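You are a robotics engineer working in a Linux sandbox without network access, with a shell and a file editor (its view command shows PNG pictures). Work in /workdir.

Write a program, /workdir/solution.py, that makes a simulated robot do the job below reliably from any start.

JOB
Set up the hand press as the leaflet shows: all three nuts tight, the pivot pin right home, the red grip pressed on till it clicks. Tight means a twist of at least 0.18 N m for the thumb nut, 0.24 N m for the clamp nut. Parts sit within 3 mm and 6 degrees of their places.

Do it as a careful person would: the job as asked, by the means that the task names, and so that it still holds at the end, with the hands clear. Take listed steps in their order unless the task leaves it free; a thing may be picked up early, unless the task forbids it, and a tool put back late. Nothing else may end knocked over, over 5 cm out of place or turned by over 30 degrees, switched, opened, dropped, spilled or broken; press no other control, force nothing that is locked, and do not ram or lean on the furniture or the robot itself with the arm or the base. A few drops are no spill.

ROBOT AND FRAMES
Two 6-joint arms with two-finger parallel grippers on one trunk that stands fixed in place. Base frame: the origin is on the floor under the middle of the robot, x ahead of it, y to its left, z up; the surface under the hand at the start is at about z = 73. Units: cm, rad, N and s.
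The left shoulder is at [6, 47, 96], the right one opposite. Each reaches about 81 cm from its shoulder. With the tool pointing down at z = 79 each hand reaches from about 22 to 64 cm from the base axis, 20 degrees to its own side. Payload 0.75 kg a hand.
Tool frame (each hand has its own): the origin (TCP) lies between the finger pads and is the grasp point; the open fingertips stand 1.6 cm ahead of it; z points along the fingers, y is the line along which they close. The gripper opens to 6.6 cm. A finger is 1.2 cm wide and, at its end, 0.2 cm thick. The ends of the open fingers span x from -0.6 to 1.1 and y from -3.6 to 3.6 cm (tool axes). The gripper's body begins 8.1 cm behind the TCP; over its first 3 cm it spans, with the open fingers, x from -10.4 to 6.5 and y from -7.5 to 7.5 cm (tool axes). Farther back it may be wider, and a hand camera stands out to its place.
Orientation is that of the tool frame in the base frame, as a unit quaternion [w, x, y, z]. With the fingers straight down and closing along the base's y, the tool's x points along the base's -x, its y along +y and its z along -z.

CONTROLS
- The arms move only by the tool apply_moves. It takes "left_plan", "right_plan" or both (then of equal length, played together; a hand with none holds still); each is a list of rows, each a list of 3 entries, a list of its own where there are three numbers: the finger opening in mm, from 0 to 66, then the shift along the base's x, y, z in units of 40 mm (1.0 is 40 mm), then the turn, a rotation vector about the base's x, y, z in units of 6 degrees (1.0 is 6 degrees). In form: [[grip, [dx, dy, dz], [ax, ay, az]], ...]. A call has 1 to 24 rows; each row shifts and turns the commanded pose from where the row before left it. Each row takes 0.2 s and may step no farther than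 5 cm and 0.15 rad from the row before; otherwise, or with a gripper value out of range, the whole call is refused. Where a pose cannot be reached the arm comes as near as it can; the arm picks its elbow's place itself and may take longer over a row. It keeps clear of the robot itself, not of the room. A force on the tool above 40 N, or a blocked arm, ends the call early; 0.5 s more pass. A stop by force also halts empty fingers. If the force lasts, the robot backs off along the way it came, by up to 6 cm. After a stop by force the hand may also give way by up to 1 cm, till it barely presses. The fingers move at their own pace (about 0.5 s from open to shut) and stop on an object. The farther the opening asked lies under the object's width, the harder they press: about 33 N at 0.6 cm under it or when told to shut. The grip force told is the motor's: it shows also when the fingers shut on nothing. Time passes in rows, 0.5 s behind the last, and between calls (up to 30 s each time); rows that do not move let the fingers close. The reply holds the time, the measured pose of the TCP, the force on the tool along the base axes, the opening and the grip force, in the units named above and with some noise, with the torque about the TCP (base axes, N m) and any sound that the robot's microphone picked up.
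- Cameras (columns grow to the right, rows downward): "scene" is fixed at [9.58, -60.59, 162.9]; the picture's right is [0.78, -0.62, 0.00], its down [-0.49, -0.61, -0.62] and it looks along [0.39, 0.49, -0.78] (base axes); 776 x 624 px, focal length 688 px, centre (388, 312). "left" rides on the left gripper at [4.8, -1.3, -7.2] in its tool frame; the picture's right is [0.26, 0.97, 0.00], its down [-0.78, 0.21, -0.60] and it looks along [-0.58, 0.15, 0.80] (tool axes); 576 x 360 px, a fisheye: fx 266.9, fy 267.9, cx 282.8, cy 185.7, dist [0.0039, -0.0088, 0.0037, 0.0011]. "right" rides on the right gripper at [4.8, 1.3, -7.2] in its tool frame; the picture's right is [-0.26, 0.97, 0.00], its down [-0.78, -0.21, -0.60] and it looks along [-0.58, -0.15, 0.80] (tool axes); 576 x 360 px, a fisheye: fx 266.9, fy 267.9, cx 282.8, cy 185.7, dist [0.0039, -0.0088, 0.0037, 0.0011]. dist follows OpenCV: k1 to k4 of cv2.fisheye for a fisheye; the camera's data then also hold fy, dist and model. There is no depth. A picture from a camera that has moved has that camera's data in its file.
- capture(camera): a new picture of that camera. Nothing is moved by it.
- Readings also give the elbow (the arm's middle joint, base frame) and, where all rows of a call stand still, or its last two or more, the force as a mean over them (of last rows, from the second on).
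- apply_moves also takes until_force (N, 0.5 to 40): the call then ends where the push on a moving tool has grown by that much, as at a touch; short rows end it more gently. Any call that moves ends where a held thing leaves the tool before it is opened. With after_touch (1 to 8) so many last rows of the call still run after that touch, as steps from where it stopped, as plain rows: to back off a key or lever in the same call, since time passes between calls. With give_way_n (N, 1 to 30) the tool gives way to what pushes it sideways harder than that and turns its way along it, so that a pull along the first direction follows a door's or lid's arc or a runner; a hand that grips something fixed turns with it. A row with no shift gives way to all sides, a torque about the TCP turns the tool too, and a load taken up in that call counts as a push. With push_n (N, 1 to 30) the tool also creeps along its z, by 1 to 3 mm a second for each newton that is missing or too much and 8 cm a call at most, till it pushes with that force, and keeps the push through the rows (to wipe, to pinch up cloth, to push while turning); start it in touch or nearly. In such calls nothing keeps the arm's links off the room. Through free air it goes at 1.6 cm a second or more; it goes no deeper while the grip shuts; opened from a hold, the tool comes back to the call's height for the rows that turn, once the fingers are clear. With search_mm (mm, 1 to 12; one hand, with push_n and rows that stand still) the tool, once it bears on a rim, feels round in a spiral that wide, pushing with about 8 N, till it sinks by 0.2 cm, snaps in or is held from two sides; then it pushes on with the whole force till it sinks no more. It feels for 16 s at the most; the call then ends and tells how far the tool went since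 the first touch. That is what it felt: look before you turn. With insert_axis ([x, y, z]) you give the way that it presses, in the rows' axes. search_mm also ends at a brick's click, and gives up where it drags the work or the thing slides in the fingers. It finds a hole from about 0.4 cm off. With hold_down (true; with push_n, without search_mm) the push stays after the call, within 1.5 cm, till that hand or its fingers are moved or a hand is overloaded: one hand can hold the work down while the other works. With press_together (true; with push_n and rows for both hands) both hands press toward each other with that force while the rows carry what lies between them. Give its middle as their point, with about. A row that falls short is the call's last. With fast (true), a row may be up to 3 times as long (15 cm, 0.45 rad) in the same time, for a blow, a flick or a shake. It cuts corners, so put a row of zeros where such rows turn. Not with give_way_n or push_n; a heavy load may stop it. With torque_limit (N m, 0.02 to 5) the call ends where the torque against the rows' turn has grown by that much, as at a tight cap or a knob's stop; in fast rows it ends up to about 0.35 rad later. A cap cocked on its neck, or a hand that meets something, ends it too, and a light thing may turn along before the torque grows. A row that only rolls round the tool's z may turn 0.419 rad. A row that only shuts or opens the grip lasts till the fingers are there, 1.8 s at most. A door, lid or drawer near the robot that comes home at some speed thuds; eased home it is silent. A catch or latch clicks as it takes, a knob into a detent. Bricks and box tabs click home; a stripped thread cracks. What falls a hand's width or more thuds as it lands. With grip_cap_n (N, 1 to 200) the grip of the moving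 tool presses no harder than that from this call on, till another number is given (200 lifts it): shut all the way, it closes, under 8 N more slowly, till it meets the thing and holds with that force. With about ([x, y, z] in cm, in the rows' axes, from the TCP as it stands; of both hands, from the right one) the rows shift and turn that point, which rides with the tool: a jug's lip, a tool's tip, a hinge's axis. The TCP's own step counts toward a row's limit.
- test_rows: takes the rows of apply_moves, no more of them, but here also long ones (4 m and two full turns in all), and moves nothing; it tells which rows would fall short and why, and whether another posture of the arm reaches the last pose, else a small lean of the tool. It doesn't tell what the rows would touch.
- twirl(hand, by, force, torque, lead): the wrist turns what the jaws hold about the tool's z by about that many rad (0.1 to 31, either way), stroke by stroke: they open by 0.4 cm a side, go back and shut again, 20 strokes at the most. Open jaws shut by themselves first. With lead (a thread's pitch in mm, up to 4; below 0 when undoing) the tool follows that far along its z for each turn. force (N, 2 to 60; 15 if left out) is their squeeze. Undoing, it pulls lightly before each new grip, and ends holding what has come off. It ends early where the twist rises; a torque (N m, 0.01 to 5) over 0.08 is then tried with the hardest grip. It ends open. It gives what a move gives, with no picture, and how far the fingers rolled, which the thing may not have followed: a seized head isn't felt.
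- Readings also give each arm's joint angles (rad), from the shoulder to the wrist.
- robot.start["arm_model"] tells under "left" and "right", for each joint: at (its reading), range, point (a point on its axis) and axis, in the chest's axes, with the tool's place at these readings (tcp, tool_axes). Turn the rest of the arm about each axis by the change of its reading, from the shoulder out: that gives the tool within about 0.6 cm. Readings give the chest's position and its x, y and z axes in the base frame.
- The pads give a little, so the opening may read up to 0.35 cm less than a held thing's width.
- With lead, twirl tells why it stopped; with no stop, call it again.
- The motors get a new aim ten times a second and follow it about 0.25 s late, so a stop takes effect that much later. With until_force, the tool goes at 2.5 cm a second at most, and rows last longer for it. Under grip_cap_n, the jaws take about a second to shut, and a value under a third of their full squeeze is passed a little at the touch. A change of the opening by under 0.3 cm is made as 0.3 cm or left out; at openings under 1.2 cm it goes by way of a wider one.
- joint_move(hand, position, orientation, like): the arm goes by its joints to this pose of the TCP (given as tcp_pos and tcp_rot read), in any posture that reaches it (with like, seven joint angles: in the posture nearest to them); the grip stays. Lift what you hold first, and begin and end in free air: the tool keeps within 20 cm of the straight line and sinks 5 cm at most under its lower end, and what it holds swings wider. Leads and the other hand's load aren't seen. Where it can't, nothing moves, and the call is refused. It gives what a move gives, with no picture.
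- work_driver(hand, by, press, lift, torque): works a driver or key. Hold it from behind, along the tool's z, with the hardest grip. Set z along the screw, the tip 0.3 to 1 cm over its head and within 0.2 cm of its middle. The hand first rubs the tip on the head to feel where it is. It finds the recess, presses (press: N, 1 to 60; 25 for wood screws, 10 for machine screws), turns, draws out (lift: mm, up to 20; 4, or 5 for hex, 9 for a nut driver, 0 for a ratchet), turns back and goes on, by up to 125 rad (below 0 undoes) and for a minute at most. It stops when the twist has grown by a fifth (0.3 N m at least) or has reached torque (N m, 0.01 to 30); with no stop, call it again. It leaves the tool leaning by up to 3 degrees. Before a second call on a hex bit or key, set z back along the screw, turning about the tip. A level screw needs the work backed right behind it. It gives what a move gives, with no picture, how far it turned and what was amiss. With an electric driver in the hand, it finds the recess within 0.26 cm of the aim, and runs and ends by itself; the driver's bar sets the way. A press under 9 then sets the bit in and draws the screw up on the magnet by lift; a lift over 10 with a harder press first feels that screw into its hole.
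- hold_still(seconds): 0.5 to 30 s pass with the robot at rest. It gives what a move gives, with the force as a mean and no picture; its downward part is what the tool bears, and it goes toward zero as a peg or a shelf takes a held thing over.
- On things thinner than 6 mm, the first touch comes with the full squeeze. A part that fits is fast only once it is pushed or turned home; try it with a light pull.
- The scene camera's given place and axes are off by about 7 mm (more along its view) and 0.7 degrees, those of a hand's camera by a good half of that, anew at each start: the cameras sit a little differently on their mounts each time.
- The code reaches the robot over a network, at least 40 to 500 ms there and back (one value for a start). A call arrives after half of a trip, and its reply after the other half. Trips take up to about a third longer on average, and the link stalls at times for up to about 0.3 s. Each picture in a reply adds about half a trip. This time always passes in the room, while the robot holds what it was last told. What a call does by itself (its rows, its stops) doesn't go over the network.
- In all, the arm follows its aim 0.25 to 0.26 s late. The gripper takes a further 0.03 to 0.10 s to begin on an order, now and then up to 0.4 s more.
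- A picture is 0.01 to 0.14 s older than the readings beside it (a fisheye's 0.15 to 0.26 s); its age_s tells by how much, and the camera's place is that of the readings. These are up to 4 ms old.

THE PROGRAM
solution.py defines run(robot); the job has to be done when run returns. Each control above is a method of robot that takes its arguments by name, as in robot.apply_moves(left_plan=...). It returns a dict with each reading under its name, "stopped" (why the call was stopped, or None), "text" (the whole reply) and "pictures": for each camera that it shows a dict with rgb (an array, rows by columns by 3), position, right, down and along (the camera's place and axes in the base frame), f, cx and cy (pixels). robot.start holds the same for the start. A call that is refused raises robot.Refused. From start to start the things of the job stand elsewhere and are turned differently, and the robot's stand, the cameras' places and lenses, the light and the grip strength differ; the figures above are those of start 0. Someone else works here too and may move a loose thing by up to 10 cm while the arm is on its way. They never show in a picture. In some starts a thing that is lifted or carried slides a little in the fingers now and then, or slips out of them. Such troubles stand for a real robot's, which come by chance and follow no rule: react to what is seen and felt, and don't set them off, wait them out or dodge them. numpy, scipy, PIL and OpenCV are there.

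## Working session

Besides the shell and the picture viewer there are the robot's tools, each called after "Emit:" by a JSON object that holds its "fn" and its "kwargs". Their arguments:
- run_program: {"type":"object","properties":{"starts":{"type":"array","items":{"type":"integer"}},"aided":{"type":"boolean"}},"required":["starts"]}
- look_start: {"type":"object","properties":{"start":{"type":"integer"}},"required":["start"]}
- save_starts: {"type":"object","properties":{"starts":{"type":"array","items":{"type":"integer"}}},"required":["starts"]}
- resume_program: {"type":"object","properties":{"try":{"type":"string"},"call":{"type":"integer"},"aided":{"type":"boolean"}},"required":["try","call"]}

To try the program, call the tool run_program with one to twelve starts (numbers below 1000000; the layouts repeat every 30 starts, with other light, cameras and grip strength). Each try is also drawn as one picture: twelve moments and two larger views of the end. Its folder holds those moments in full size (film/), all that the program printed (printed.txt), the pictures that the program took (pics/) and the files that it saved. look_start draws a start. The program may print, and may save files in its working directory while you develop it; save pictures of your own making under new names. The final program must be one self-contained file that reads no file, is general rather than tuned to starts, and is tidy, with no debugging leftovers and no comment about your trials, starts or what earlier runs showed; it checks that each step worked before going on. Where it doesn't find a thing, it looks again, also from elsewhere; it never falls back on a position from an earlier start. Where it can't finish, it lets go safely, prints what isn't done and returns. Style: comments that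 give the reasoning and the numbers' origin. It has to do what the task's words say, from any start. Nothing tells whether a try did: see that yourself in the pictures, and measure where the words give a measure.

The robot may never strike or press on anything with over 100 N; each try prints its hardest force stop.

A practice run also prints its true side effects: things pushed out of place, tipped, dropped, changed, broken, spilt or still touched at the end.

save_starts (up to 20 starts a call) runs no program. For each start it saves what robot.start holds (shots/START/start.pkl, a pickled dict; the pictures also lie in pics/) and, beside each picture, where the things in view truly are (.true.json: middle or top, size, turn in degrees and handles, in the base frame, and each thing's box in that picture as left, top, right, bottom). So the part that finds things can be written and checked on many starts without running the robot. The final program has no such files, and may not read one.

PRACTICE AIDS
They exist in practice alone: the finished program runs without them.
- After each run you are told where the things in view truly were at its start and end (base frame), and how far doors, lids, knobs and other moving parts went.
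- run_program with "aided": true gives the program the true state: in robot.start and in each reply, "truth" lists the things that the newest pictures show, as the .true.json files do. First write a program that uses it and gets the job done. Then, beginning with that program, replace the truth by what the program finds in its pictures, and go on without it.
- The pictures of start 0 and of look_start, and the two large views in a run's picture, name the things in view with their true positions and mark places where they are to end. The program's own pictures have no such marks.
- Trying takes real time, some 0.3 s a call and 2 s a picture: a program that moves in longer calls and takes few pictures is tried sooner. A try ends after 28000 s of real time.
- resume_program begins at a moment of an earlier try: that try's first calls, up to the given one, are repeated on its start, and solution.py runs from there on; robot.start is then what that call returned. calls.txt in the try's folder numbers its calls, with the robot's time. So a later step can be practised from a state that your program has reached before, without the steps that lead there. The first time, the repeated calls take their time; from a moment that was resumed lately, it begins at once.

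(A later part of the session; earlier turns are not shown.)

```bash
cd /workdir && wc -l src/*.py dev/*.py && cat build.sh py lg sheet
```

```text
 camera reading = TCP reading*MOUNT + constant base-frame offset (~1mm, per arm/start) -> running median. build.sh: src/*.py -> dev/core.py ; ./build.sh dev/x.py -> solution.py with x appended; ./build.sh final
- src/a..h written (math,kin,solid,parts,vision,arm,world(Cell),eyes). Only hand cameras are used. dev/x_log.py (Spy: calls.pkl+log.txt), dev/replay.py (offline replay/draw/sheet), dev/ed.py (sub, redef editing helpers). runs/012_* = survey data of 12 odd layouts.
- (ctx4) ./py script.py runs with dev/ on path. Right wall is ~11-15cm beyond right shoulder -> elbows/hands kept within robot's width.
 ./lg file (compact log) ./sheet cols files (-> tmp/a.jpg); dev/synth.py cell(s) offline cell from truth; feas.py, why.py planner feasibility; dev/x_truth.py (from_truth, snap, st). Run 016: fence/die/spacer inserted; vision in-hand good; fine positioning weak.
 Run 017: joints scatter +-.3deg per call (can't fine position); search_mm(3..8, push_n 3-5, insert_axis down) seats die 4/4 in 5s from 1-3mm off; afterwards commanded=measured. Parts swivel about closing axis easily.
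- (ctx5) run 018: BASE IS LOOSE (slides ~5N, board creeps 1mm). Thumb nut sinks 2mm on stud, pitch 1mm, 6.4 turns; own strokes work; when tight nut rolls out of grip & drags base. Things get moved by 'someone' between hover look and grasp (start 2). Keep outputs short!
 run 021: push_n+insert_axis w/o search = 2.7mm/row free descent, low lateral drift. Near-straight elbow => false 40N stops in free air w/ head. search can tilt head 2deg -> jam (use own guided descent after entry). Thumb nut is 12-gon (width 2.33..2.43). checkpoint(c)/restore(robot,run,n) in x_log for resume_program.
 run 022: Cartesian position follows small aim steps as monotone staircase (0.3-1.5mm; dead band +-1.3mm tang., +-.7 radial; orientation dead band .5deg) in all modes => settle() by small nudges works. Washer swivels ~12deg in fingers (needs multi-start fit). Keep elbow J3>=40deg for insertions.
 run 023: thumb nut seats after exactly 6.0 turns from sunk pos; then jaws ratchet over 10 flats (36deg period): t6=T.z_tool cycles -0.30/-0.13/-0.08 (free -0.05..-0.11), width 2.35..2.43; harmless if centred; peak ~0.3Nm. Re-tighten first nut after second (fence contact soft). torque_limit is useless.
    95 src/a_math.py
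    38 src/b_kin.py
   115 src/c_solid.py
    48 src/d_parts.py
   211 src/e_vision.py
   248 src/f_arm.py
   150 src/g_world.py
   131 src/h_eyes.py
    85 src/i_part.py
   151 src/j_hands.py
    55 src/k_fit.py
    79 dev/a_math.py
    17 dev/ba0.py
    44 dev/ba1.py
    16 dev/ba2.py
    33 dev/ba3.py
    51 dev/c_solid.py
    54 dev/carve.py
  1347 dev/core.py
    17 dev/crops.py
    12 dev/ed.py
    22 dev/err.py
    13 dev/feas.py
    10 dev/hand.py
    35 dev/kin.py
    32 dev/planviews.py
    59 dev/pm.py
    34 dev/replay.py
    63 dev/rig0.py
    22 dev/synth.py
    33 dev/track.py
     6 dev/tri.py
    88 dev/vis0.py
    18 dev/why.py
    69 dev/x_all.py
    22 dev/x_hand.py
    29 dev/x_ins.py
    36 dev/x_log.py
    12 dev/x_nut.py
     6 dev/x_survey.py
    14 dev/x_sweep.py
    13 dev/x_tq.py
    28 dev/x_truth.py
  3661 total
#!/bin/bash
# concatenates src/*.py into dev/core.py (and, with an argument, into solution.py)
cd /workdir; python3 - "$@" <<'PY'
import glob,sys
s='\n\n\n'.join(open(f).read().strip('\n') for f in sorted(glob.glob('src/*.py')))+'\n'
open('dev/core.py','w').write(s)
if sys.argv[1:]: open('solution.py','w').write(s+(''.join('\n\n'+open(f).read() for f in sys.argv[1:] if f!='final')))
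PY
#!/bin/bash
# run a script (file or stdin) with dev/ on the path
cd /workdir/dev; PYTHONPATH=/workdir/dev:$PYTHONPATH exec python3 "$@"
#!/bin/bash
sed 's/  */ /g; s/\[ /[/g; s/ \]/]/g; s/np.float64//g; s/\(\.[0-9][0-9]\)[0-9]*/\1/g; s/stopped in row \([0-9]*\) ([a-z]* hand)/@\1/; s/; the commanded pose is now the measured one//; s/array//g; s/ *|* *stops so far: [0-9]*, the hardest at [0-9]* N//; s/it sank and bears again, or is held from two sides/SANK/; s/the [a-z]* tool went since the first touch/went/' "$@" | grep -v 'TEXT [0-9]*$'
#!/bin/bash
# sh cols files... -> tmp/a.jpg
python3 - "$@" <<'P'
import sys,cv2,numpy as np
n=int(sys.argv[1]);I=[cv2.imread(f) for f in sys.argv[2:]];h=max(i.shape[0] for i in I);w=max(i.shape[1] for i in I)
I=[cv2.putText(cv2.copyMakeBorder(i,0,h-i.shape[0],0,w-i.shape[1],0),f.replace('runs/',''),(3,14),0,.5,(0,255,255)) for i,f in zip(I,sys.argv[2:])];I+=[I[0]*0]*(-len(I)%n)
cv2.imwrite('/workdir/tmp/a.jpg',np.vstack([np.hstack(I[i:i+n]) for i in range(0,len(I),n)]))
P
```

```bash
cd /workdir && cat src/a_math.py src/b_kin.py src/c_solid.py src/d_parts.py
```

```text
import dataclasses
import functools
import itertools
import types

import cv2
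import numpy as np
from scipy.linalg import block_diag
from scipy.spatial import ConvexHull, cKDTree
from scipy.spatial.transform import Rotation

# Lengths are in cm, angles in rad, forces in N. A pose is a 4 x 4 matrix.
# The helpers take single values or stacks of them.

DEG = np.pi / 180
X, Y, Z = np.eye(3)
norm = np.linalg.norm
inv = np.linalg.inv
random = np.random.default_rng(0)


def unit(v):
    return v / np.maximum(norm(v, axis=-1, keepdims=True), 1e-12)


def dot(a, b):
    return (a * b).sum(-1)


def angle(a, b):
    return np.arccos(np.clip(dot(unit(a), unit(b)), -1, 1))


def rot(v):
    return Rotation.from_rotvec(v).as_matrix()


def rotvec(R):
    return Rotation.from_matrix(R).as_rotvec()


def about(axis, angles):
    cross = np.cross(np.eye(3), axis)
    return np.eye(3) + np.multiply.outer(np.sin(angles), cross) + np.multiply.outer(1 - np.cos(angles), cross @ cross)


def turn_onto(a, b):
    """The smallest rotation that takes direction a to direction b."""
    return rot(unit(np.cross(a, b)) * angle(a, b)[..., None])


def pose(p=(0, 0, 0), R=np.eye(3)):
    M = np.zeros(np.broadcast_shapes(np.shape(p)[:-1], R.shape[:-2]) + (4, 4))
    M[..., :3, :3], M[..., :3, 3], M[..., 3, 3] = R, p, 1
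    return M


def place(M, points):
    """Points of M's frame in the outer frame; for several poses, one set of points each."""
    points = np.asarray(points, float)
    origin = M[..., :3, 3] if points.ndim == 1 else M[..., None, :3, 3]
    return points @ M[..., :3, :3].swapaxes(-1, -2) + origin


def shifted(M, d):
    return pose(d) @ M


def turned(M, R, pivot):
    return pose(pivot - R @ pivot, R) @ M


def nudged(M, step):
    """M turned about its own origin by step[:3] and shifted by step[3:]."""
    return pose(M[..., :3, 3] + step[..., 3:], rot(step[..., :3]) @ M[..., :3, :3])


def step_to(A, B):
    """The step with nudged(A, step) == B."""
    turn = rotvec(B[..., :3, :3] @ A[..., :3, :3].swapaxes(-1, -2))
    return np.concatenate([turn, B[..., :3, 3] - A[..., :3, 3]], axis=-1)


def carried_over(offset):
    """The matrix that restates a step about a point as one about the point `offset` from it."""
    return np.block([[np.eye(3), np.zeros((3, 3))], [np.cross(offset, np.eye(3)), np.eye(3)]])


def planar_doubt(degrees, shift):
    """The covariance of a step for a thing that keeps lying flat."""
    return np.diag([2e-4, 2e-4, degrees * DEG, shift, shift, 2e-3]) ** 2


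def grid(*axes):
    return np.stack(np.meshgrid(*axes, indexing="ij"), -1).reshape(-1, len(axes))
# ---------------------------------------------------------------- kinematics

# Link lengths as robot.start["arm_model"] gives them. Poses here are relative to the shoulder.
UPPER_ARM, FOREARM, WRIST_TO_TCP = 30.585, 30.0, 19.97
CRANK = 0.196           # the elbow stands this far ahead of the shoulder's zero
TOOL_AXES = np.array([[0, 0, 1], [0, 1, 0], [-1, 0, 0]])


def links(q):
    """Elbow, wrist and tool pose at the joint angles q."""
    q = np.asarray(q).T
    waist = about(Z, q[0])
    elbow = (waist @ about(Y, q[1] + CRANK))[..., 2] * UPPER_ARM
    forearm = waist @ about(Y, q[1] + q[2] - np.pi / 2)
    wrist = elbow + forearm[..., 0] * FOREARM
    hand = forearm @ about(X, q[3]) @ about(Y, q[4]) @ about(X, q[5])
    return elbow, wrist, pose(wrist + hand[..., 0] * WRIST_TO_TCP, hand @ TOOL_AXES)


def forward(q):
    return links(q)[2]


def inverse(M):
    """Joint angles for a tool pose, with the elbow up; out of reach the elbow is straight."""
    x, y, z = (M[..., :3, 3] - M[..., :3, 2] * WRIST_TO_TCP).T
    span = x * x + y * y + z * z - UPPER_ARM ** 2 - FOREARM ** 2
    bend = np.arccos(np.clip(span / (2 * UPPER_ARM * FOREARM), -1, 1))
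    rise = np.arctan2(FOREARM * np.sin(bend), UPPER_ARM + FOREARM * np.cos(bend))
    waist, lean = np.arctan2(y, x), np.arctan2(np.hypot(x, y), z) - rise
    W = about(Y, np.pi / 2 - lean - bend) @ about(Z, -waist) @ M[..., :3, :3] @ TOOL_AXES.T
    return np.stack([waist, lean - CRANK, bend + CRANK, np.arctan2(W[..., 1, 0], -W[..., 2, 0]),
                     np.arccos(np.clip(W[..., 0, 0], -1, 1)), np.arctan2(W[..., 0, 1], W[..., 0, 2])], -1)


def jacobian(poses_of, x):
    """The steps of a pose for unit changes of the numbers x, as columns."""
    return step_to(poses_of(x), poses_of(x + 1e-5 * np.eye(len(x)))).T / 1e-5
# ---------------------------------------------------------------- shapes

class Solid:
    """A rectangle of half sizes (a, b), grown by the radii of a profile [(radius, z), ...].

    That covers boxes, rounded boxes and turned parts; a profile of one point is the rim of a hole.
    `pieces` are the short bits of edge that can show in a picture: middle, direction and the
    normals of the two faces. `creases` tells which of them show even where they are no outline.
    """

    def __init__(self, profile, frame=np.eye(4), a=0.0, b=0.0, creases=None, sharpness=1.0):
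        profile = np.array(profile, float)
        self.flat = len(profile) == 1
        steps = 9 if profile[:, 0].max() > 0.5 else 6 if a == 0 else 2
        turns = np.concatenate([np.linspace(k, k + 1, steps + 1) for k in range(4)]) * np.pi / 2
        outward = about(Z, turns) @ X
        corners = np.repeat([[a, b, 0], [-a, b, 0], [-a, -b, 0], [a, -b, 0]], steps + 1, axis=0)
        rings = [corners + r * outward + z * Z for r, z in profile]
        slopes = unit(np.diff(profile, axis=0)[:, ::-1] * [1, -1])
        faces = [unit(outward + np.roll(outward, -1, 0)) * s + Z * c
                 for s, c in [(0, 1 if self.flat else -1), *slopes, (0, 1)]]
        edges = []
        for i, ring in enumerate(rings):
            shows = itertools.repeat(creases is None or i in creases)
            edges += zip(ring, np.roll(ring, -1, 0), faces[i], faces[i + 1], shows)
            if i:
                shows = (steps == 2) & (np.arange(len(ring)) % 3 == 1)
                edges += zip(rings[i - 1], ring, faces[i], np.roll(faces[i], 1, 0), shows)
        pieces, shown = [], []
        for p, q, n1, n2, shows in edges:
            count = int(np.ceil(norm(q - p) / (0.35 + 0.03 * max(a, b)) - 1e-6))
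            # With this sense, the face that is seen tells on which side of an outline the part lies.
            along = (q - p) * np.copysign(1, (q - p) @ np.cross(n1, n2))
            pieces += [[p + (q - p) * (k + 0.5) / count, along / count, n1, n2] for k in range(count)]
            shown += [shows * sharpness] * count
        self.pieces, self.creases = np.array(pieces) @ frame[:3, :3].T, np.array(shown)
        self.pieces[:, 0] += frame[:3, 3]
        self.vertices = place(frame, np.vstack(rings))
        normals = np.vstack([about(Z, np.linspace(0, 2 * np.pi, 8 if a else 12, False)) @ X, Z, -Z]) @ frame[:3, :3].T
        self.hull = np.c_[normals, -(self.vertices @ normals.T).max(0)]

    def moved(self, M):
        return types.SimpleNamespace(vertices=place(M, self.vertices), hull=self.hull @ inv(M))


def box(xs, ys, zs, corner=0.0, soft=0.0):
    """A box whose upright edges have the radius `corner` and whose others have the radius `soft`."""
    corner = max(corner, soft)
    sizes = pose([np.mean(xs), np.mean(ys), 0]), np.ptp(xs) / 2 - corner, np.ptp(ys) / 2 - corner
    if not soft:
        return Solid([(corner, z) for z in zs], *sizes)
    arc = soft * np.array([(1, 0), (0.293, 0.293), (0, 1)])
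    profile = [(corner - r, zs[0] + z) for r, z in arc] + [(corner - r, zs[1] - z) for r, z in arc[::-1]]
    return Solid(profile, *sizes, creases=(1, 4), sharpness=0.3)    # only a broad change of shade


def rod(radius, zs, x=0.0, y=0.0):
    return Solid([(radius, z) for z in zs], pose([x, y, 0]))


def rim(centre, radius=0.0, square=0.0, facing=0):
    """The mouth of a round or square hole, facing up or turned by `facing` degrees about x."""
    return Solid([(radius, 0)], pose(centre, about(X, facing * DEG)), square, square)


def outside(hull, points):
    """About how far points lie outside a hull of planes; below zero inside it."""
    return (points @ hull[:, :3].T + hull[:, 3]).max(-1)


def passage(hull, starts, steps):
    """The multiples of `steps` at which lines enter and leave a hull."""
    rate = steps @ hull[:, :3].T + 1e-12
    at = -(starts @ hull[:, :3].T + hull[:, 3]) / rate
    return np.where(rate < 0, at, -np.inf).max(-1), np.where(rate > 0, at, np.inf).min(-1)


def hidden(eyes, points, hulls):
    blocked = np.zeros((points - eyes).shape[:-1], bool)
    for hull in hulls:
        enter, leave = passage(hull, eyes, points - eyes)
        blocked |= np.maximum(enter, 0) < np.minimum(leave, 1)
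    return blocked


def grown(hulls, margin):
    return [hull - [0, 0, 0, margin] for hull in hulls]


class Shape:
    """Solids joined into one thing of one colour."""

    def __init__(self, colour, *solids):
        self.colour = colour
        self.solids = [s for s in solids if not s.flat]
        pieces, creases, owners = [], [], []
        for s in solids:
            bare = np.ones(len(s.pieces), bool)
            for other in self.solids:
                bare &= s.flat or other is s or outside(other.hull, s.pieces[:, 0]) > 0.05
            pieces += list(s.pieces[bare])
            creases += list(s.creases[bare])
            owners += [-1 if s.flat else self.solids.index(s)] * bare.sum()
        self.pieces, self.creases, self.owners = np.array(pieces), np.array(creases), np.array(owners)
        self.vertices = np.vstack([s.vertices for s in self.solids])
        self.centre = (self.vertices.min(0) + self.vertices.max(0)) / 2
        self.radius = norm(self.vertices - self.centre, axis=1).max()
        self.points = thinned(self.pieces[:, 0], 0.5 + 0.15 * self.radius)

    def distance(self, points):
        return np.min([outside(s.hull, points) for s in self.solids], axis=0)


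def thinned(points, cell):
    return points[np.unique(np.floor(points / cell), axis=0, return_index=True)[1]]
# ---------------------------------------------------------------- the press and its parts

# All work is done in the press's frame: its origin lies under the middle of the base, on the work
# board, with the column toward +x. The sizes were measured in close pictures by the hand cameras.
TABLE, BOARD_X, BOARD_Y = -0.9, (-21.73, 11.72), (-40, 40)
PLATE_TOP, COLUMN_X, COLUMN_TOP, SPINDLE_TOP = 2.0, 5.5, 15.6, 17.2
STUD_X, STUD_Y, STUD_TOP, DIE_X = -1.4, 5.0, 4.0, -5.0
RAM_HOLDER = np.array([4, -33, 4])

BOARD = Shape("wood", box(BOARD_X, BOARD_Y, (TABLE, 0)))
HOLDERS = Shape("wood", box((2.2, 5.8), (-34.8, -31.2), (0, 4)), rim(RAM_HOLDER, 0.73),
                box((-17.8, -14.2), (-17.8, -14.2), (0, 1.2)), rim((-16, -16, 1.2), 0.625),
                box((-18.4, -13.6), (15.62, 16.38), (0, 0.8)),
                box((-16.8, -15.2), (-29.2, -26.8), (0, 1.55)))
BASE = Shape("green", Solid([(1.25, 0), (1.25, 1.8), (1.05, PLATE_TOP)], a=7.25, b=5.75, sharpness=0.3),
             rim((DIE_X, 0, PLATE_TOP), 0.61))
POSTS = Shape("steel", box((4.5, 6.5), (-1, 1), (PLATE_TOP, COLUMN_TOP), 0.05),
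              rod(0.39, (COLUMN_TOP, SPINDLE_TOP), COLUMN_X),
              *[rod(0.29, (PLATE_TOP, STUD_TOP), STUD_X, y) for y in (-STUD_Y, STUD_Y)])

FENCE = Shape("steel", box((-6.6, 6.6), (-1.1, 1.1), (0, 1.2)),
              *[rim((x, 0, z), 0.354, facing=f) for x in (-5, 5) for z, f in ((1.2, 0), (0, 180))])
DIE = Shape("dark", Solid([(0.47, 0), (0.57, 0.1), (0.57, 1.1)]),
            Solid([(1.29, 1.1), (1.29, 2.33), (1.12, 2.5)], creases=(0, 2)))
SPACER = Shape("dark", box((-1.6, 1.6), (-1.6, 1.6), (0, 5.5), 0.3),
               rim((0, 0, 5.5), square=1.07), rim((0, 0, 0), square=1.07, facing=180))
THUMB_NUT = Shape("brass", Solid([(1.17, 0), (1.25, 0.08), (1.25, 1.2), (1.17, 1.28)], creases=(1, 2)),
                  rim((0, 0, 1.28), 0.305), rim((0, 0, 0), 0.305, facing=180))
HEAD = Shape("green", box((-1.8, 1.8), (-1.8, 1.8), (0, 8.4), soft=0.2), rim((0, 0, 8.4), square=1.06),
             box((-12.5, 0), (-1.8, 1.8), (0, 2.8), soft=0.2),
             box((-7.2, -4), (-1.8, 1.8), (0.5, 6.17), soft=0.2),
             box((-7.2, -4), (0.755, 1.8), (1, 8.6), soft=0.2),
             box((-7.2, -4), (-1.8, -0.755), (1, 8.6), soft=0.2),
             box((-4.45, -4), (-1.8, 1.8), (1, 8.6), soft=0.2),
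             rim((-5.8, 1.8, 7.2), 0.43, facing=-90), rim((-5.8, -1.8, 7.2), 0.43, facing=90),
             rod(1.6, (2.8, 3.3), -10.5), rim((-10.5, 0, 3.3), 1.155))
WASHER = Shape("steel", rod(1.5, (0, 0.4)), rim((0, 0, 0.4), 0.42), rim((0, 0, 0), 0.42, facing=180))
CLAMP_NUT = Shape("dark", Solid([(1.6, 0), (1.7, 0.1), (1.7, 1.9), (1.6, 2)], creases=(1, 2)))
SPRING = Shape("steel", rod(1.06, (0, 2.2)), rim((0, 0, 2.2), 0.85), rim((0, 0, 0), 0.85, facing=180))
RAM = Shape("steel", Solid([(0.39, 0), (0.69, 1), (0.69, 8)], creases=(0,)), rod(1.19, (8, 9.15)))
LEVER = Shape("dark", box((-4.48, 4.52), (-0.68, 0.68), (0, 1.98)),
              Solid([(0.48, 1.98), (0.48, 7.4), (0.38, 7.5)], pose([-3.39, 0, 0])),
              rim((3.22, 0.68, 1), 0.43, facing=-90), rim((3.22, -0.68, 1), 0.43, facing=90))
PIN = Shape("brass", Solid([(0.18, 0), (0.4, 0.6), (0.4, 4.2)], creases=(0,)), rod(0.79, (4.2, 5.5)))
GRIP = Shape("red", Solid([(1.185, 0), (1.1, 0.4), (1.03, 1), (1.155, 2.2), (1.18, 5), (1.13, 5.9), (0.9, 6.35)],
                          creases=(0, 6)))
# The leaflet leans back by 30 degrees on its stand; its frame lies at the middle of its lower edge.
LEAFLET = Shape("white", Solid([(0, 0), (0, 30)], pose(R=about(Y, 30 * DEG)), a=0.15, b=21))
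```

```bash
cd /workdir && cat src/e_vision.py src/f_arm.py
```

```text
# ---------------------------------------------------------------- pictures

class Lens:
    """A hand camera's fisheye, after OpenCV's model."""

    def __init__(self, picture):
        self.size = np.array(picture["rgb"].shape[1::-1])
        self.focal = np.array([picture["f"], picture["fy"]])
        self.centre = np.array([picture["cx"], picture["cy"]]) - 0.5    # counted from a pixel's middle
        self.terms = np.r_[picture["dist"][::-1], 1]
        self.lit = self.open_area([])

    def project(self, points):
        across = np.hypot(points[..., :1], points[..., 1:2]) + 1e-9
        off_axis = np.arctan2(across, points[..., 2:])
        bent = off_axis * np.polyval(self.terms, np.minimum(off_axis ** 2, 2.2))
        return points[..., :2] * (bent / across) * self.focal + self.centre

    def open_area(self, bodies):
        """The pixels inside the lens's dark rim that none of these convex bodies covers."""
        area = np.zeros(self.size[::-1], np.uint8)
        cv2.circle(area, self.centre.astype(int).tolist(), int(1.08 * self.focal[0]), 1, -1)
        cv2.rectangle(area, (0, 0), (self.size - 1).tolist(), 0, 7)
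        for points in bodies:
            ahead = points[angle(points, Z) < 80 * DEG]
            if len(ahead) > 2:
                cv2.fillConvexPoly(area, cv2.convexHull(self.project(ahead).astype(np.int32)), 0)
        return cv2.erode(area, np.ones((7, 7))) > 0


def lookup(image, pixels):
    at = (pixels + 0.5).astype(int)
    return image[at[..., 1].clip(0, image.shape[0] - 1), at[..., 0].clip(0, image.shape[1] - 1)]


def blurred(image, sigma):
    return cv2.GaussianBlur(image.astype(np.float32), (0, 0), sigma)


def above(values, limit, width):
    """A soft comparison, from 0 to 1."""
    return 0.5 + 0.5 * np.tanh((values - limit) / width)


class View:
    """One picture, with the pose of its camera and the parts of the robot that were in its way."""
    FAINT = 0.035       # a step of this share of the brightness per pixel is just above grain

    def __init__(self, rgb, lens, camera, bodies):
        self.rgb, self.lens, self.pose = rgb, lens, camera
        self.open = lens.open_area(bodies)
        self.robot = grown([hull_of(points) for points in bodies], 0.15)
        self.wood = np.array([205, 175, 125])
        self.maps = {}

    def pixels(self, points):
        return self.lens.project((points - self.pose[:3, 3]) @ self.pose[:3, :3])

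    def shows(self, points, hulls):
        return lookup(self.open, self.pixels(points)) & ~hidden(self.pose[:3, 3], points, hulls)

    def balance(self, hulls):
        """Take the bare board as the measure for brightness and colour cast."""
        points = grid(np.arange(*BOARD_X), np.arange(*BOARD_Y), [0.05])
        points = points[self.shows(points, hulls)]
        if len(points) > 50:
            self.wood = np.percentile(lookup(self.rgb, self.pixels(points)), 60, axis=0)
        self.maps.clear()

    def channels(self):
        """Brightness and two colour differences, and the brightness of the surroundings."""
        mix = np.array([[0.33, 0.33, 0.33], [0.8, -0.8, 0], [0.35, 0.35, -0.7]]) / 255
        image = blurred(self.rgb @ mix.T, 0.6)
        return image, blurred(image[..., 0], 3) + 0.15

    def likeness(self, colour):
        red, green, blue = np.log((blurred(self.rgb, 0.8) + 8) / np.float32(self.wood + 8)).transpose(2, 0, 1)
        light, warm, cold = (red + green + blue) / 3, red - green, blue - green
        if colour == "wood":
            return above(warm, -0.14, 0.04) * above(cold, -0.3, 0.1) * above(-cold, -0.24, 0.05)
        if colour == "green":
            return above(-warm, 0.4, 0.1)
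        if colour == "dark":
            return above(-light, 0.65, 0.2) * above(warm, -0.4, 0.1) * above(cold, 0.05, 0.1)
        if colour == "brass":
            return above(-cold, 0.25, 0.1) * above(-warm, -0.4, 0.1)
        if colour == "red":
            return above(warm, 0.45, 0.15)
        return above(light, -0.5, 0.2) * above(warm, -0.42, 0.06) * above(cold - warm, 0.18, 0.08)

    def coarse_maps(self, colour, blur):
        """Where the colour lies, and the edges with their doubled direction, so that clutter cancels."""
        if (colour, blur) not in self.maps:
            tint = blurred(self.likeness(colour) * self.open, blur) / (blurred(self.open, blur) + 1e-3)
            self.maps[colour, blur] = tint.astype(np.float16)
        if blur not in self.maps:
            image, level = self.channels
            gx, gy = cv2.Sobel(image, -1, 1, 0) / 8, cv2.Sobel(image, -1, 0, 1) / 8
            xx, xy, yy = dot(gx, gx), dot(gx, gy), dot(gy, gy)
            edges = np.dstack([xx - yy, 2 * xy]) / (xx + yy + (self.FAINT * level) ** 2)[..., None]
            self.maps[blur] = (blurred(edges * self.open[..., None], blur / 2) * (1 + blur / 6)).astype(np.float16)
        return self.maps[colour, blur], self.maps[blur]

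    def trace(self, middles, directions):
        """Pixel, outward normal and length of edge pieces given in the camera's frame."""
        a, b = self.lens.project(middles - directions / 2), self.lens.project(middles + directions / 2)
        return (a + b) / 2, unit(b - a)[:, ::-1] * [-1, 1], norm(b - a, axis=1)

    def rate(self, shape, poses, blur):
        """For each pose: the length of outline that the picture bears out, and the length in view."""
        stride = slice(None, None, 1 + 2 * (len(shape.pieces) // (1400 if blur < 3 else 500)))
        middles, directions, first, second = shape.pieces[stride].swapaxes(0, 1)
        seen_from = inv(self.pose) @ poses
        eyes = inv(seen_from)[:, :3, 3]
        facing = eyes @ first.T > dot(middles, first), eyes @ second.T > dot(middles, second)
        which, piece = np.nonzero(facing[0] != facing[1])
        R, side = seen_from[which, :3, :3], np.where(facing[0][which, piece], 1, -1)[:, None]
        pixel, outward, length = self.trace(np.einsum("nij,nj->ni", R, middles[piece]) + seen_from[which, :3, 3],
                                            np.einsum("nij,nj->ni", R, directions[piece] * side))
        tint, edges = self.coarse_maps(shape.colour, blur)
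        nx, ny = outward.T
        edge = dot(lookup(edges, pixel), np.c_[nx * nx - ny * ny, 2 * nx * ny])
        inner, outer = [lookup(tint, pixel + k * blur * outward).astype(float) for k in (-1, 1)]
        length *= lookup(self.open, pixel)
        found = edge * (0.25 + 0.25 * inner) + 0.5 * (inner - outer)
        return np.array([np.bincount(which, length * share, len(poses)) for share in (found, 1)])

    def edges(self, shape, M, hulls):
        """The edge pieces that should show: points, pixels, normals, lengths and weights."""
        eye = place(inv(M), self.pose[:3, 3])
        first, second = dot((eye - shape.pieces[:, :1]), shape.pieces[:, 2:]).T > 0
        weight = np.where(first != second, 1, shape.creases * first)
        keep = np.flatnonzero(weight)
        for i, solid in enumerate(shape.solids):
            behind = hidden(eye, shape.pieces[keep, 0], grown([solid.hull], -0.07))
            keep = keep[~behind | (shape.owners[keep] == i)]
        seen_from = inv(self.pose) @ M
        points, near = place(M, shape.pieces[keep, 0]), place(seen_from, shape.pieces[keep, 0])
        pixel, normal, length = self.trace(near, shape.pieces[keep, 1] @ seen_from[:3, :3].T)
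        free = lookup(self.lens.lit, pixel)
        free[free] = ~(hidden(np.zeros(3), near[free], self.robot)
                       | hidden(self.pose[:3, 3], points[free], grown(hulls, -0.04)))
        length = np.minimum(length, 8)
        return points[free], pixel[free], normal[free], length[free], (weight[keep] * length / 4)[free]

    def probe(self, pixel, normal, length, reach):
        """How far along each normal the picture has an edge, and how distinct that is (0 to 1)."""
        image, level = self.channels
        steps = np.arange(-reach - 1, reach + 1.01, 0.5)
        line = pixel[:, None] + steps[:, None] * normal[:, None]
        aside = (normal[:, ::-1] * [1, -1] * length[:, None] / 3)[:, None]
        profile = sum(cv2.remap(image, np.float32(line + k * aside), None, cv2.INTER_CUBIC,
                                borderMode=cv2.BORDER_REPLICATE) for k in (-1, 0, 1)) / 3
        slope = norm(profile[:, 2:] - profile[:, :-2], axis=2) / lookup(level, pixel)[:, None]
        a, b, c, steps = slope[:, :-2], slope[:, 1:-1], slope[:, 2:], steps[2:-2]
        distinct = b * b / (b * b + self.FAINT ** 2) * ((b >= a) & (b > c))
        best = np.arange(len(b)), (distinct * np.sqrt(b) * np.exp(-1.5 * (steps / reach) ** 2)).argmax(1)
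        between = (0.25 * (c - a) / np.maximum(2 * b - a - c, 1e-6)).clip(-0.25, 0.25)
        return steps[best[1]] + between[best], distinct[best]

    def evidence(self, shape, M, hulls, reach, pivot):
        """What the edges say about a step of the shape about the pivot."""
        points, pixel, normal, length, weight = self.edges(shape, M, hulls)
        if not len(points):
            return Evidence()
        offset, distinct = self.probe(pixel, normal, length, reach)
        gain = np.stack([dot(self.pixels(points + 1e-3 * a) - self.pixels(points), normal) * 1e3
                         for a in (X, Y, Z)], 1)
        J = np.c_[np.cross(points - pivot, gain), gain]
        # An edge is found to 0.25 px, but neighbours err alike, so each counts as good to 0.6 px.
        trust = weight * distinct / (1 + (2.5 * offset / reach) ** 2) ** 2 / 0.6 ** 2
        return Evidence(J.T @ (J * trust[:, None]), J.T @ (trust * offset),
                        weight @ (distinct * np.exp(-(offset / 1.2) ** 4)), weight.sum())


@dataclasses.dataclass
class Evidence:
    """Normal equations for a step, and how much of the expected edge length was found."""
    information: np.ndarray = dataclasses.field(default_factory=lambda: np.zeros((6, 6)))
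    pull: np.ndarray = dataclasses.field(default_factory=lambda: np.zeros(6))
    found: float = 0.0
    expected: float = 0.0

    def __add__(self, other):
        return Evidence(self.information + other.information, self.pull + other.pull,
                        self.found + other.found, self.expected + other.expected)

    def through(self, slopes):
        return Evidence(slopes.T @ self.information @ slopes, slopes.T @ self.pull, self.found, self.expected)

    @property
    def merit(self):
        return self.found - 0.3 * self.expected

    @property
    def support(self):
        return self.found / (self.expected + 2)


def evolve(rate, doubt, count, blurs):
    """The best rated step within the doubt: keep the best few and scatter new ones round them, ever closer."""
    steps = random.multivariate_normal(np.zeros(6), doubt, count)
    for stage, blur in enumerate(blurs):
        best = steps[np.argsort(0.002 * dot(steps @ inv(doubt), steps) - rate(steps, blur))[:12]]
        parents = np.repeat(best, 25, axis=0)
        # Differences between good steps point along the valley in which the best one lies.
        along = random.permutation(parents) - random.permutation(parents)
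        scatter = random.multivariate_normal(np.zeros(6), doubt, len(parents)) * 0.3 * 0.55 ** stage
        steps = np.vstack([best, parents + 0.4 * along + scatter])
    return best[0]
# ---------------------------------------------------------------- one arm

def loft(sections, spacing):
    """Points on the skin of a body with the cross sections [(z, x0, x1, y0, y1), ...]."""
    def spaced(a, b):
        return np.linspace(a, b, int(np.ceil(np.abs(b - a).max() / spacing)) + 1)

    sections, points = np.array(sections, float), []
    for z, x0, x1, y0, y1 in np.vstack([spaced(a, b) for a, b in zip(sections, sections[1:])]):
        points += [p for p in grid(spaced(x0, x1), spaced(y0, y1), [z])
                   if p[0] in (x0, x1) or p[1] in (y0, y1) or z in sections[[0, -1], 0]]
    return np.unique(points, axis=0)


def hull_of(points):
    return np.unique(ConvexHull(points).equations.round(3), axis=0)


OPEN = 6.6
# The hand in its tool frame, from its outlines in pictures; a finger's y counts from its pad.
PAD = loft([(-1, -1.15, 1.5, 0, 0), (1.62, -0.15, 0.9, 0, 0)], 0.15)
FINGERTIP = loft([(-2, -1.65, 1.8, 0.3, 1.9), (0.45, -0.65, 1.15, 0, 0.8), (1.62, -0.15, 0.9, 0, 0.25)], 0.62)
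FINGER_ROOT = loft([(-7, -2.4, 2.4, 0.6, 2.8), (-5.2, -3, 3, 0.6, 2.8), (-2, -1.65, 1.8, 0.3, 1.9)], 1.7)
PALM = [loft(sections, 1.9) for sections in (
    [(-10, -2.9, 2.3, -7.5, 7.5), (-7.1, -2.8, 2.3, -7.5, 7.5)],                                    # rail
    [(-9.3, 3.5, 5.3, -2.5, 2.5), (-8.2, 3.5, 6.5, -2.5, 2.5), (-7.1, 3.8, 5.7, -2.5, 2.5)],        # camera
    [(-13.8, -8.2, -5, -2.6, 2.6), (-11.6, -11.7, -5, -2.6, 2.6), (-9.4, -10.7, -5, -2.6, 2.6)],    # bracket
    [(-15, -3.6, 3, -3.5, 3.5), (-8.3, -4, 2.2, -3.3, 3.9)])]                                       # motor
PALM.append(loft([(-23, -3.5, 3.5, -3.5, 3.5), (-15, -3.5, 3.5, -3.5, 3.5)], 3.5))                  # wrist
CAMERA_MOUNTS = {"left": pose([4.838, -1.275, -7.23], rot([-0.5437, -0.4183, 1.2648])),
                 "right": pose([4.838, 1.275, -7.23], rot([-0.4481, -0.5825, 1.7599]))}
FOREARM_POINTS = loft([(-3, -3.5, 3.5, -3.5, 3.5), (FOREARM, -3.5, 3.5, -3.5, 3.5)], 4)


def both_fingers(points, opening):
    return [(points + Y * opening / 2) * [1, side, 1] for side in (1, -1)]


class Arm:
    """Relates an arm's readings to where its hand truly is in the press's frame, and moves it.

    Joint angles q are always as the motors read them. The truth differs by 18 fixed errors: of
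    the joints' zeros, the shoulder's place and the camera's mount. Each picture refines them.
    """
    # Within the joints' ranges the elbow stays bent and doesn't swing back, where a wall may be,
    # and the wrist stays clear of its flip at zero. Far parts need all of the shoulder's 70 degrees.
    LOWEST = np.array([-100, -15, 22, -170, 10, -170]) * DEG
    HIGHEST = np.array([100, 70, 160, 170, 115, 170]) * DEG
    # How large the fixed errors may be, and what they leave unexplained in one picture.
    SPREAD = np.diag([*np.array([1, 0.7, 0.7, 3, 3, 3, 0.3, 0.3, 2]) * DEG, 6, 6, 0.5,
                      *[0.3 * DEG] * 3, 0.4, 0.4, 0.4]) ** 2
    WOBBLE = np.diag([0.08 * DEG] * 3 + [0.04] * 3) ** 2

    def __init__(self, robot, readings, side):
        self.robot, self.readings, self.side = robot, readings, side
        self.sign = 1 if side == "left" else -1
        self.stand = pose([6, 47 * self.sign, 96])
        self.lens = Lens(robot.start["pictures"][side])
        self.mount = CAMERA_MOUNTS[side]
        self.disagreements = []
        # Until it is seen, the press may be anywhere that both arms reach, on a board on the table.
        self.guess = shifted(self.stand, [-50, 0, -73 + TABLE])
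        self.errors, self.covariance, self.sightings = np.zeros(18), self.SPREAD, []
        self.parked = np.array([-8 * self.sign, -11, 102, 0, 72, 0]) * DEG
        self.aim = self.planned = self.q
        self.rising, self.trim, self.adrift = np.zeros(6), np.zeros(6), True
        self.opening, self.load, self.in_hand = OPEN, None, None

    def read(self, name):
        return np.array(self.readings[f"{self.side}_{name}"])

    def tcp_read(self):
        return pose(self.read("tcp_pos"), Rotation.from_quat(np.roll(self.read("tcp_rot"), -1)).as_matrix())

    def capture(self):
        """A picture and the joint angles at which it was taken."""
        picture = self.robot.capture(camera=self.side)["pictures"][self.side]
        axes = rot(rotvec(np.transpose([picture[k] for k in ("right", "down", "along")])))
        tool = pose(picture["position"], axes) @ inv(self.mount)
        # Pictures and readings disagree on the tool's place by a steady millimetre or so.
        self.disagreements.append((self.tcp_read() - tool)[:3, 3])
        return picture["rgb"], inverse(inv(self.stand) @ shifted(tool, np.median(self.disagreements, axis=0)))

    @property
    def q(self):
        return inverse(inv(self.stand) @ self.tcp_read())   # the TCP is read more finely than the joints

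    @property
    def width(self):
        return float(self.read("gripper_width"))

    @property
    def shoulder(self):
        return nudged(self.guess, self.errors[6:12])

    def tool(self, q=None):
        return self.shoulder @ forward((self.q if q is None else q) + self.errors[:6])

    def solve(self, tool):
        return inverse(inv(self.shoulder) @ tool) - self.errors[:6]

    def reaches(self, q, spare=0.0):
        # Rolled far round, the hand's bracket meets the forearm unless the wrist is fairly straight.
        bracket = q[..., 4] + spare < np.interp(np.abs(q[..., 5]), [60 * DEG, 90 * DEG], [115 * DEG, 77 * DEG])
        return (q > self.LOWEST + spare).all(-1) & (q < self.HIGHEST - spare).all(-1) & bracket

    def camera(self, q, errors):
        return (nudged(self.guess, errors[..., 6:12]) @ forward(q + errors[..., :6])
                @ nudged(self.mount, errors[..., 12:]))

    def camera_slopes(self, qs):
        """For each of the joint angles, the camera's pose and its steps per unit of each error."""
        trials = self.errors + 1e-5 * np.eye(19, 18, -1)
        cameras = self.camera(np.repeat(qs, 19, axis=0), np.tile(trials, (len(qs), 1)))
        steps = step_to(np.repeat(cameras[::19], 19, axis=0), cameras) / 1e-5
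        return cameras[::19], steps.reshape(-1, 19, 6)[:, 1:].swapaxes(1, 2)

    def camera_doubt(self, q):
        J = self.camera_slopes([q])[1][0]
        return J @ self.covariance @ J.T + self.WOBBLE

    def learn(self, q, camera, information):
        """Fit the errors anew to all camera poses found so far; one that doesn't agree counts less."""
        self.sightings.append((q, camera, inv(inv(information) + self.WOBBLE)))
        qs, cameras, weights = map(np.array, zip(*self.sightings))
        for tolerance in (1e4, 100, 12, 12):
            expected, J = self.camera_slopes(qs)
            misses = step_to(expected, cameras)[..., None]
            pull = J.swapaxes(1, 2) @ weights / (1 + misses.swapaxes(1, 2) @ weights @ misses / tolerance)
            self.covariance = inv((pull @ J).sum(0) + inv(self.SPREAD))
            self.errors += self.covariance @ ((pull @ misses).sum(0)[:, 0] - inv(self.SPREAD) @ self.errors)

    def load_points(self):
        return None if self.load is None else place(self.in_hand, self.load.shape.points)

    def fingers(self):
        return both_fingers(FINGERTIP, self.width) + both_fingers(FINGER_ROOT, self.width)

    def forearm(self, q):
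        elbow, wrist, _ = links(q + self.errors[:6])
        return self.shoulder @ pose(elbow, turn_onto(Z, wrist - elbow))

    def bodies(self):
        return [place(self.tool(), b) for b in self.fingers() + PALM] + [place(self.forearm(self.q), FOREARM_POINTS)]

    def bulk(self):
        return np.vstack(self.bodies() + ([place(self.tool(), self.load_points())] if self.load else []))

    def leads(self, q, rising):
        """How far the motors' aim must lead the joints against friction and sag, as measured in free air."""
        reach = norm(links(q)[1][:2])
        down = np.array([-0.14, 0.15 - 0.0586 * reach, -0.8, -0.2, -0.2, -0.2])
        up = np.array([0.14, np.interp(reach, [40, 54, 58], [0, -0.4, -0.8]), 0.06, 0.16, 0.16, 0.16])
        return (down + rising * (up - down)) * DEG

    def jump(self, q):
        """Go by the joints. Unlike rows, this tells the motors' aim outright and picks the posture."""
        aim = q + self.leads(q, 0.5)
        M = self.stand @ forward(aim)
        like = np.insert(q * [-self.sign, 1, 1, -self.sign, 1, -self.sign], 2, 0)
        self.readings.update(self.robot.joint_move(
            hand=self.side, position=M[:3, 3].tolist(), like=like.tolist(),
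            orientation=np.roll(Rotation.from_matrix(M[:3, :3]).as_quat(), 1).tolist()))
        self.aim, self.planned, self.adrift = aim, q, False
        self.send([aim])

    def send(self, aims, **options):
        """Play joint aims as rows. Returns why the robot stopped early, or None."""
        aims = np.array(aims)
        for part in np.array_split(aims, -(-len(aims) // 24)):
            poses = forward(np.vstack([self.aim, part]))
            rows = [[10 * self.opening, (s[3:] / 4).tolist(), (s[:3] / (6 * DEG)).tolist()]
                    for s in step_to(poses[:-1], poses[1:])]
            self.readings.update(self.robot.apply_moves(**{self.side + "_plan": rows}, **options))
            self.aim = part[-1]
            if self.readings["stopped"] or "push_n" in options:
                # The robot has now moved its aim to about where the hand is.
                self.aim, self.planned, self.adrift = self.q, self.q, True
                return self.readings["stopped"]
        return None

    def follow(self, path, touching=False, rest=False):
        """Move through joint angles. In free air, part of the miss at the end trims the next move.

        A joint creeps on toward the middle of its friction band; `rest` ends there, so that it stays.
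        """
        aims, last = [self.aim], self.planned
        for q in path:
            moving = np.abs(q - last) > 0.015 * DEG
            self.rising, last = np.where(moving, q > last, self.rising), np.where(moving, q, last)
            aims.append(q + self.trim + self.leads(q, self.rising))
        self.planned = path[-1]
        if rest:
            self.rising = np.full(6, 0.5)
            aims += [aims[-1]] * 2 + [self.planned + self.trim + self.leads(self.planned, self.rising)] * 2
        stopped = self.send(spaced_out(aims, 4.8, 0.145))
        if not (touching or stopped):
            self.trim = (self.trim + 0.6 * (self.planned - self.q)).clip(-3 * DEG, 3 * DEG)
        return stopped

    def grip(self, opening, force=200):
        self.opening = opening
        self.send([self.aim] * 2, grip_cap_n=force)

    def glide(self, goal, pace=0.5, **options):
        """Move the tool in a straight line, by `pace` a row."""
        start = self.tool(self.planned)
        step = step_to(start, goal)
        count = int(max(norm(step[3:]) / pace, norm(step[:3]) / 0.08)) + 1
        return self.follow(self.solve(nudged(start, np.outer(np.arange(1, count + 1) / count, step))), **options)

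    def settle(self, goal, way, tolerance):
        """Creep up to the goal from behind, as seen along `way`; what counts is the load's front end.

        Within about 1.5 mm the hand doesn't answer its aim, and then it moves in jerks, so the aim
        is shifted in small steps until the readings agree.
        """
        front = self.in_hand if self.load else np.eye(4)
        for _ in range(16):
            turn, shift = step_to(self.tool() @ front, goal @ front).reshape(2, 3)
            ahead, askew = shift @ way, norm(turn) > 0.45 * DEG + tolerance / 20
            aside = shift - ahead * way
            if norm(aside) < tolerance and ahead < 0.08 and not askew:
                break
            shift = unit(aside) * np.clip(0.7 * norm(aside), 0.04, 0.2) * (norm(aside) > 0.7 * tolerance)
            step = np.r_[0.5 * turn * askew, shift + 0.7 * max(ahead, 0) * way]
            self.trim += self.solve(nudged(self.tool(self.planned) @ front, step) @ inv(front)) - self.planned
            self.follow([self.planned], touching=True)
        # From here on, moves count from where the hand really is.
        reached = self.solve(shifted(goal, ((self.tool() - goal)[:3, 3] @ way) * way))
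        self.planned, self.trim = reached, self.trim + self.planned - reached

    def push(self, way, force, rows=3, **options):
        """Let the robot press along `way`, which has another direction in its own readings."""
        axis = unit(step_to(forward(self.q), forward(self.solve(shifted(self.tool(), 0.5 * way))))[3:])
        return self.send([self.aim] * rows, push_n=force, insert_axis=axis.tolist(), **options)


def spaced_out(corners, shift, turn):
    """Joint angles after the first of `corners` and through the rest, in bounded steps of the tool."""
    path = []
    for a, b in zip(corners, corners[1:]):
        poses = forward(np.linspace(a, b, 9))
        steps = step_to(poses[:-1], poses[1:])
        count = int(8 * max(norm(steps[:, 3:], axis=1).max() / shift, norm(steps[:, :3], axis=1).max() / turn,
                            np.abs(b - a).max() / 8 / 0.2)) + 1
        path += list(np.linspace(a, b, count + 1)[1:])
```

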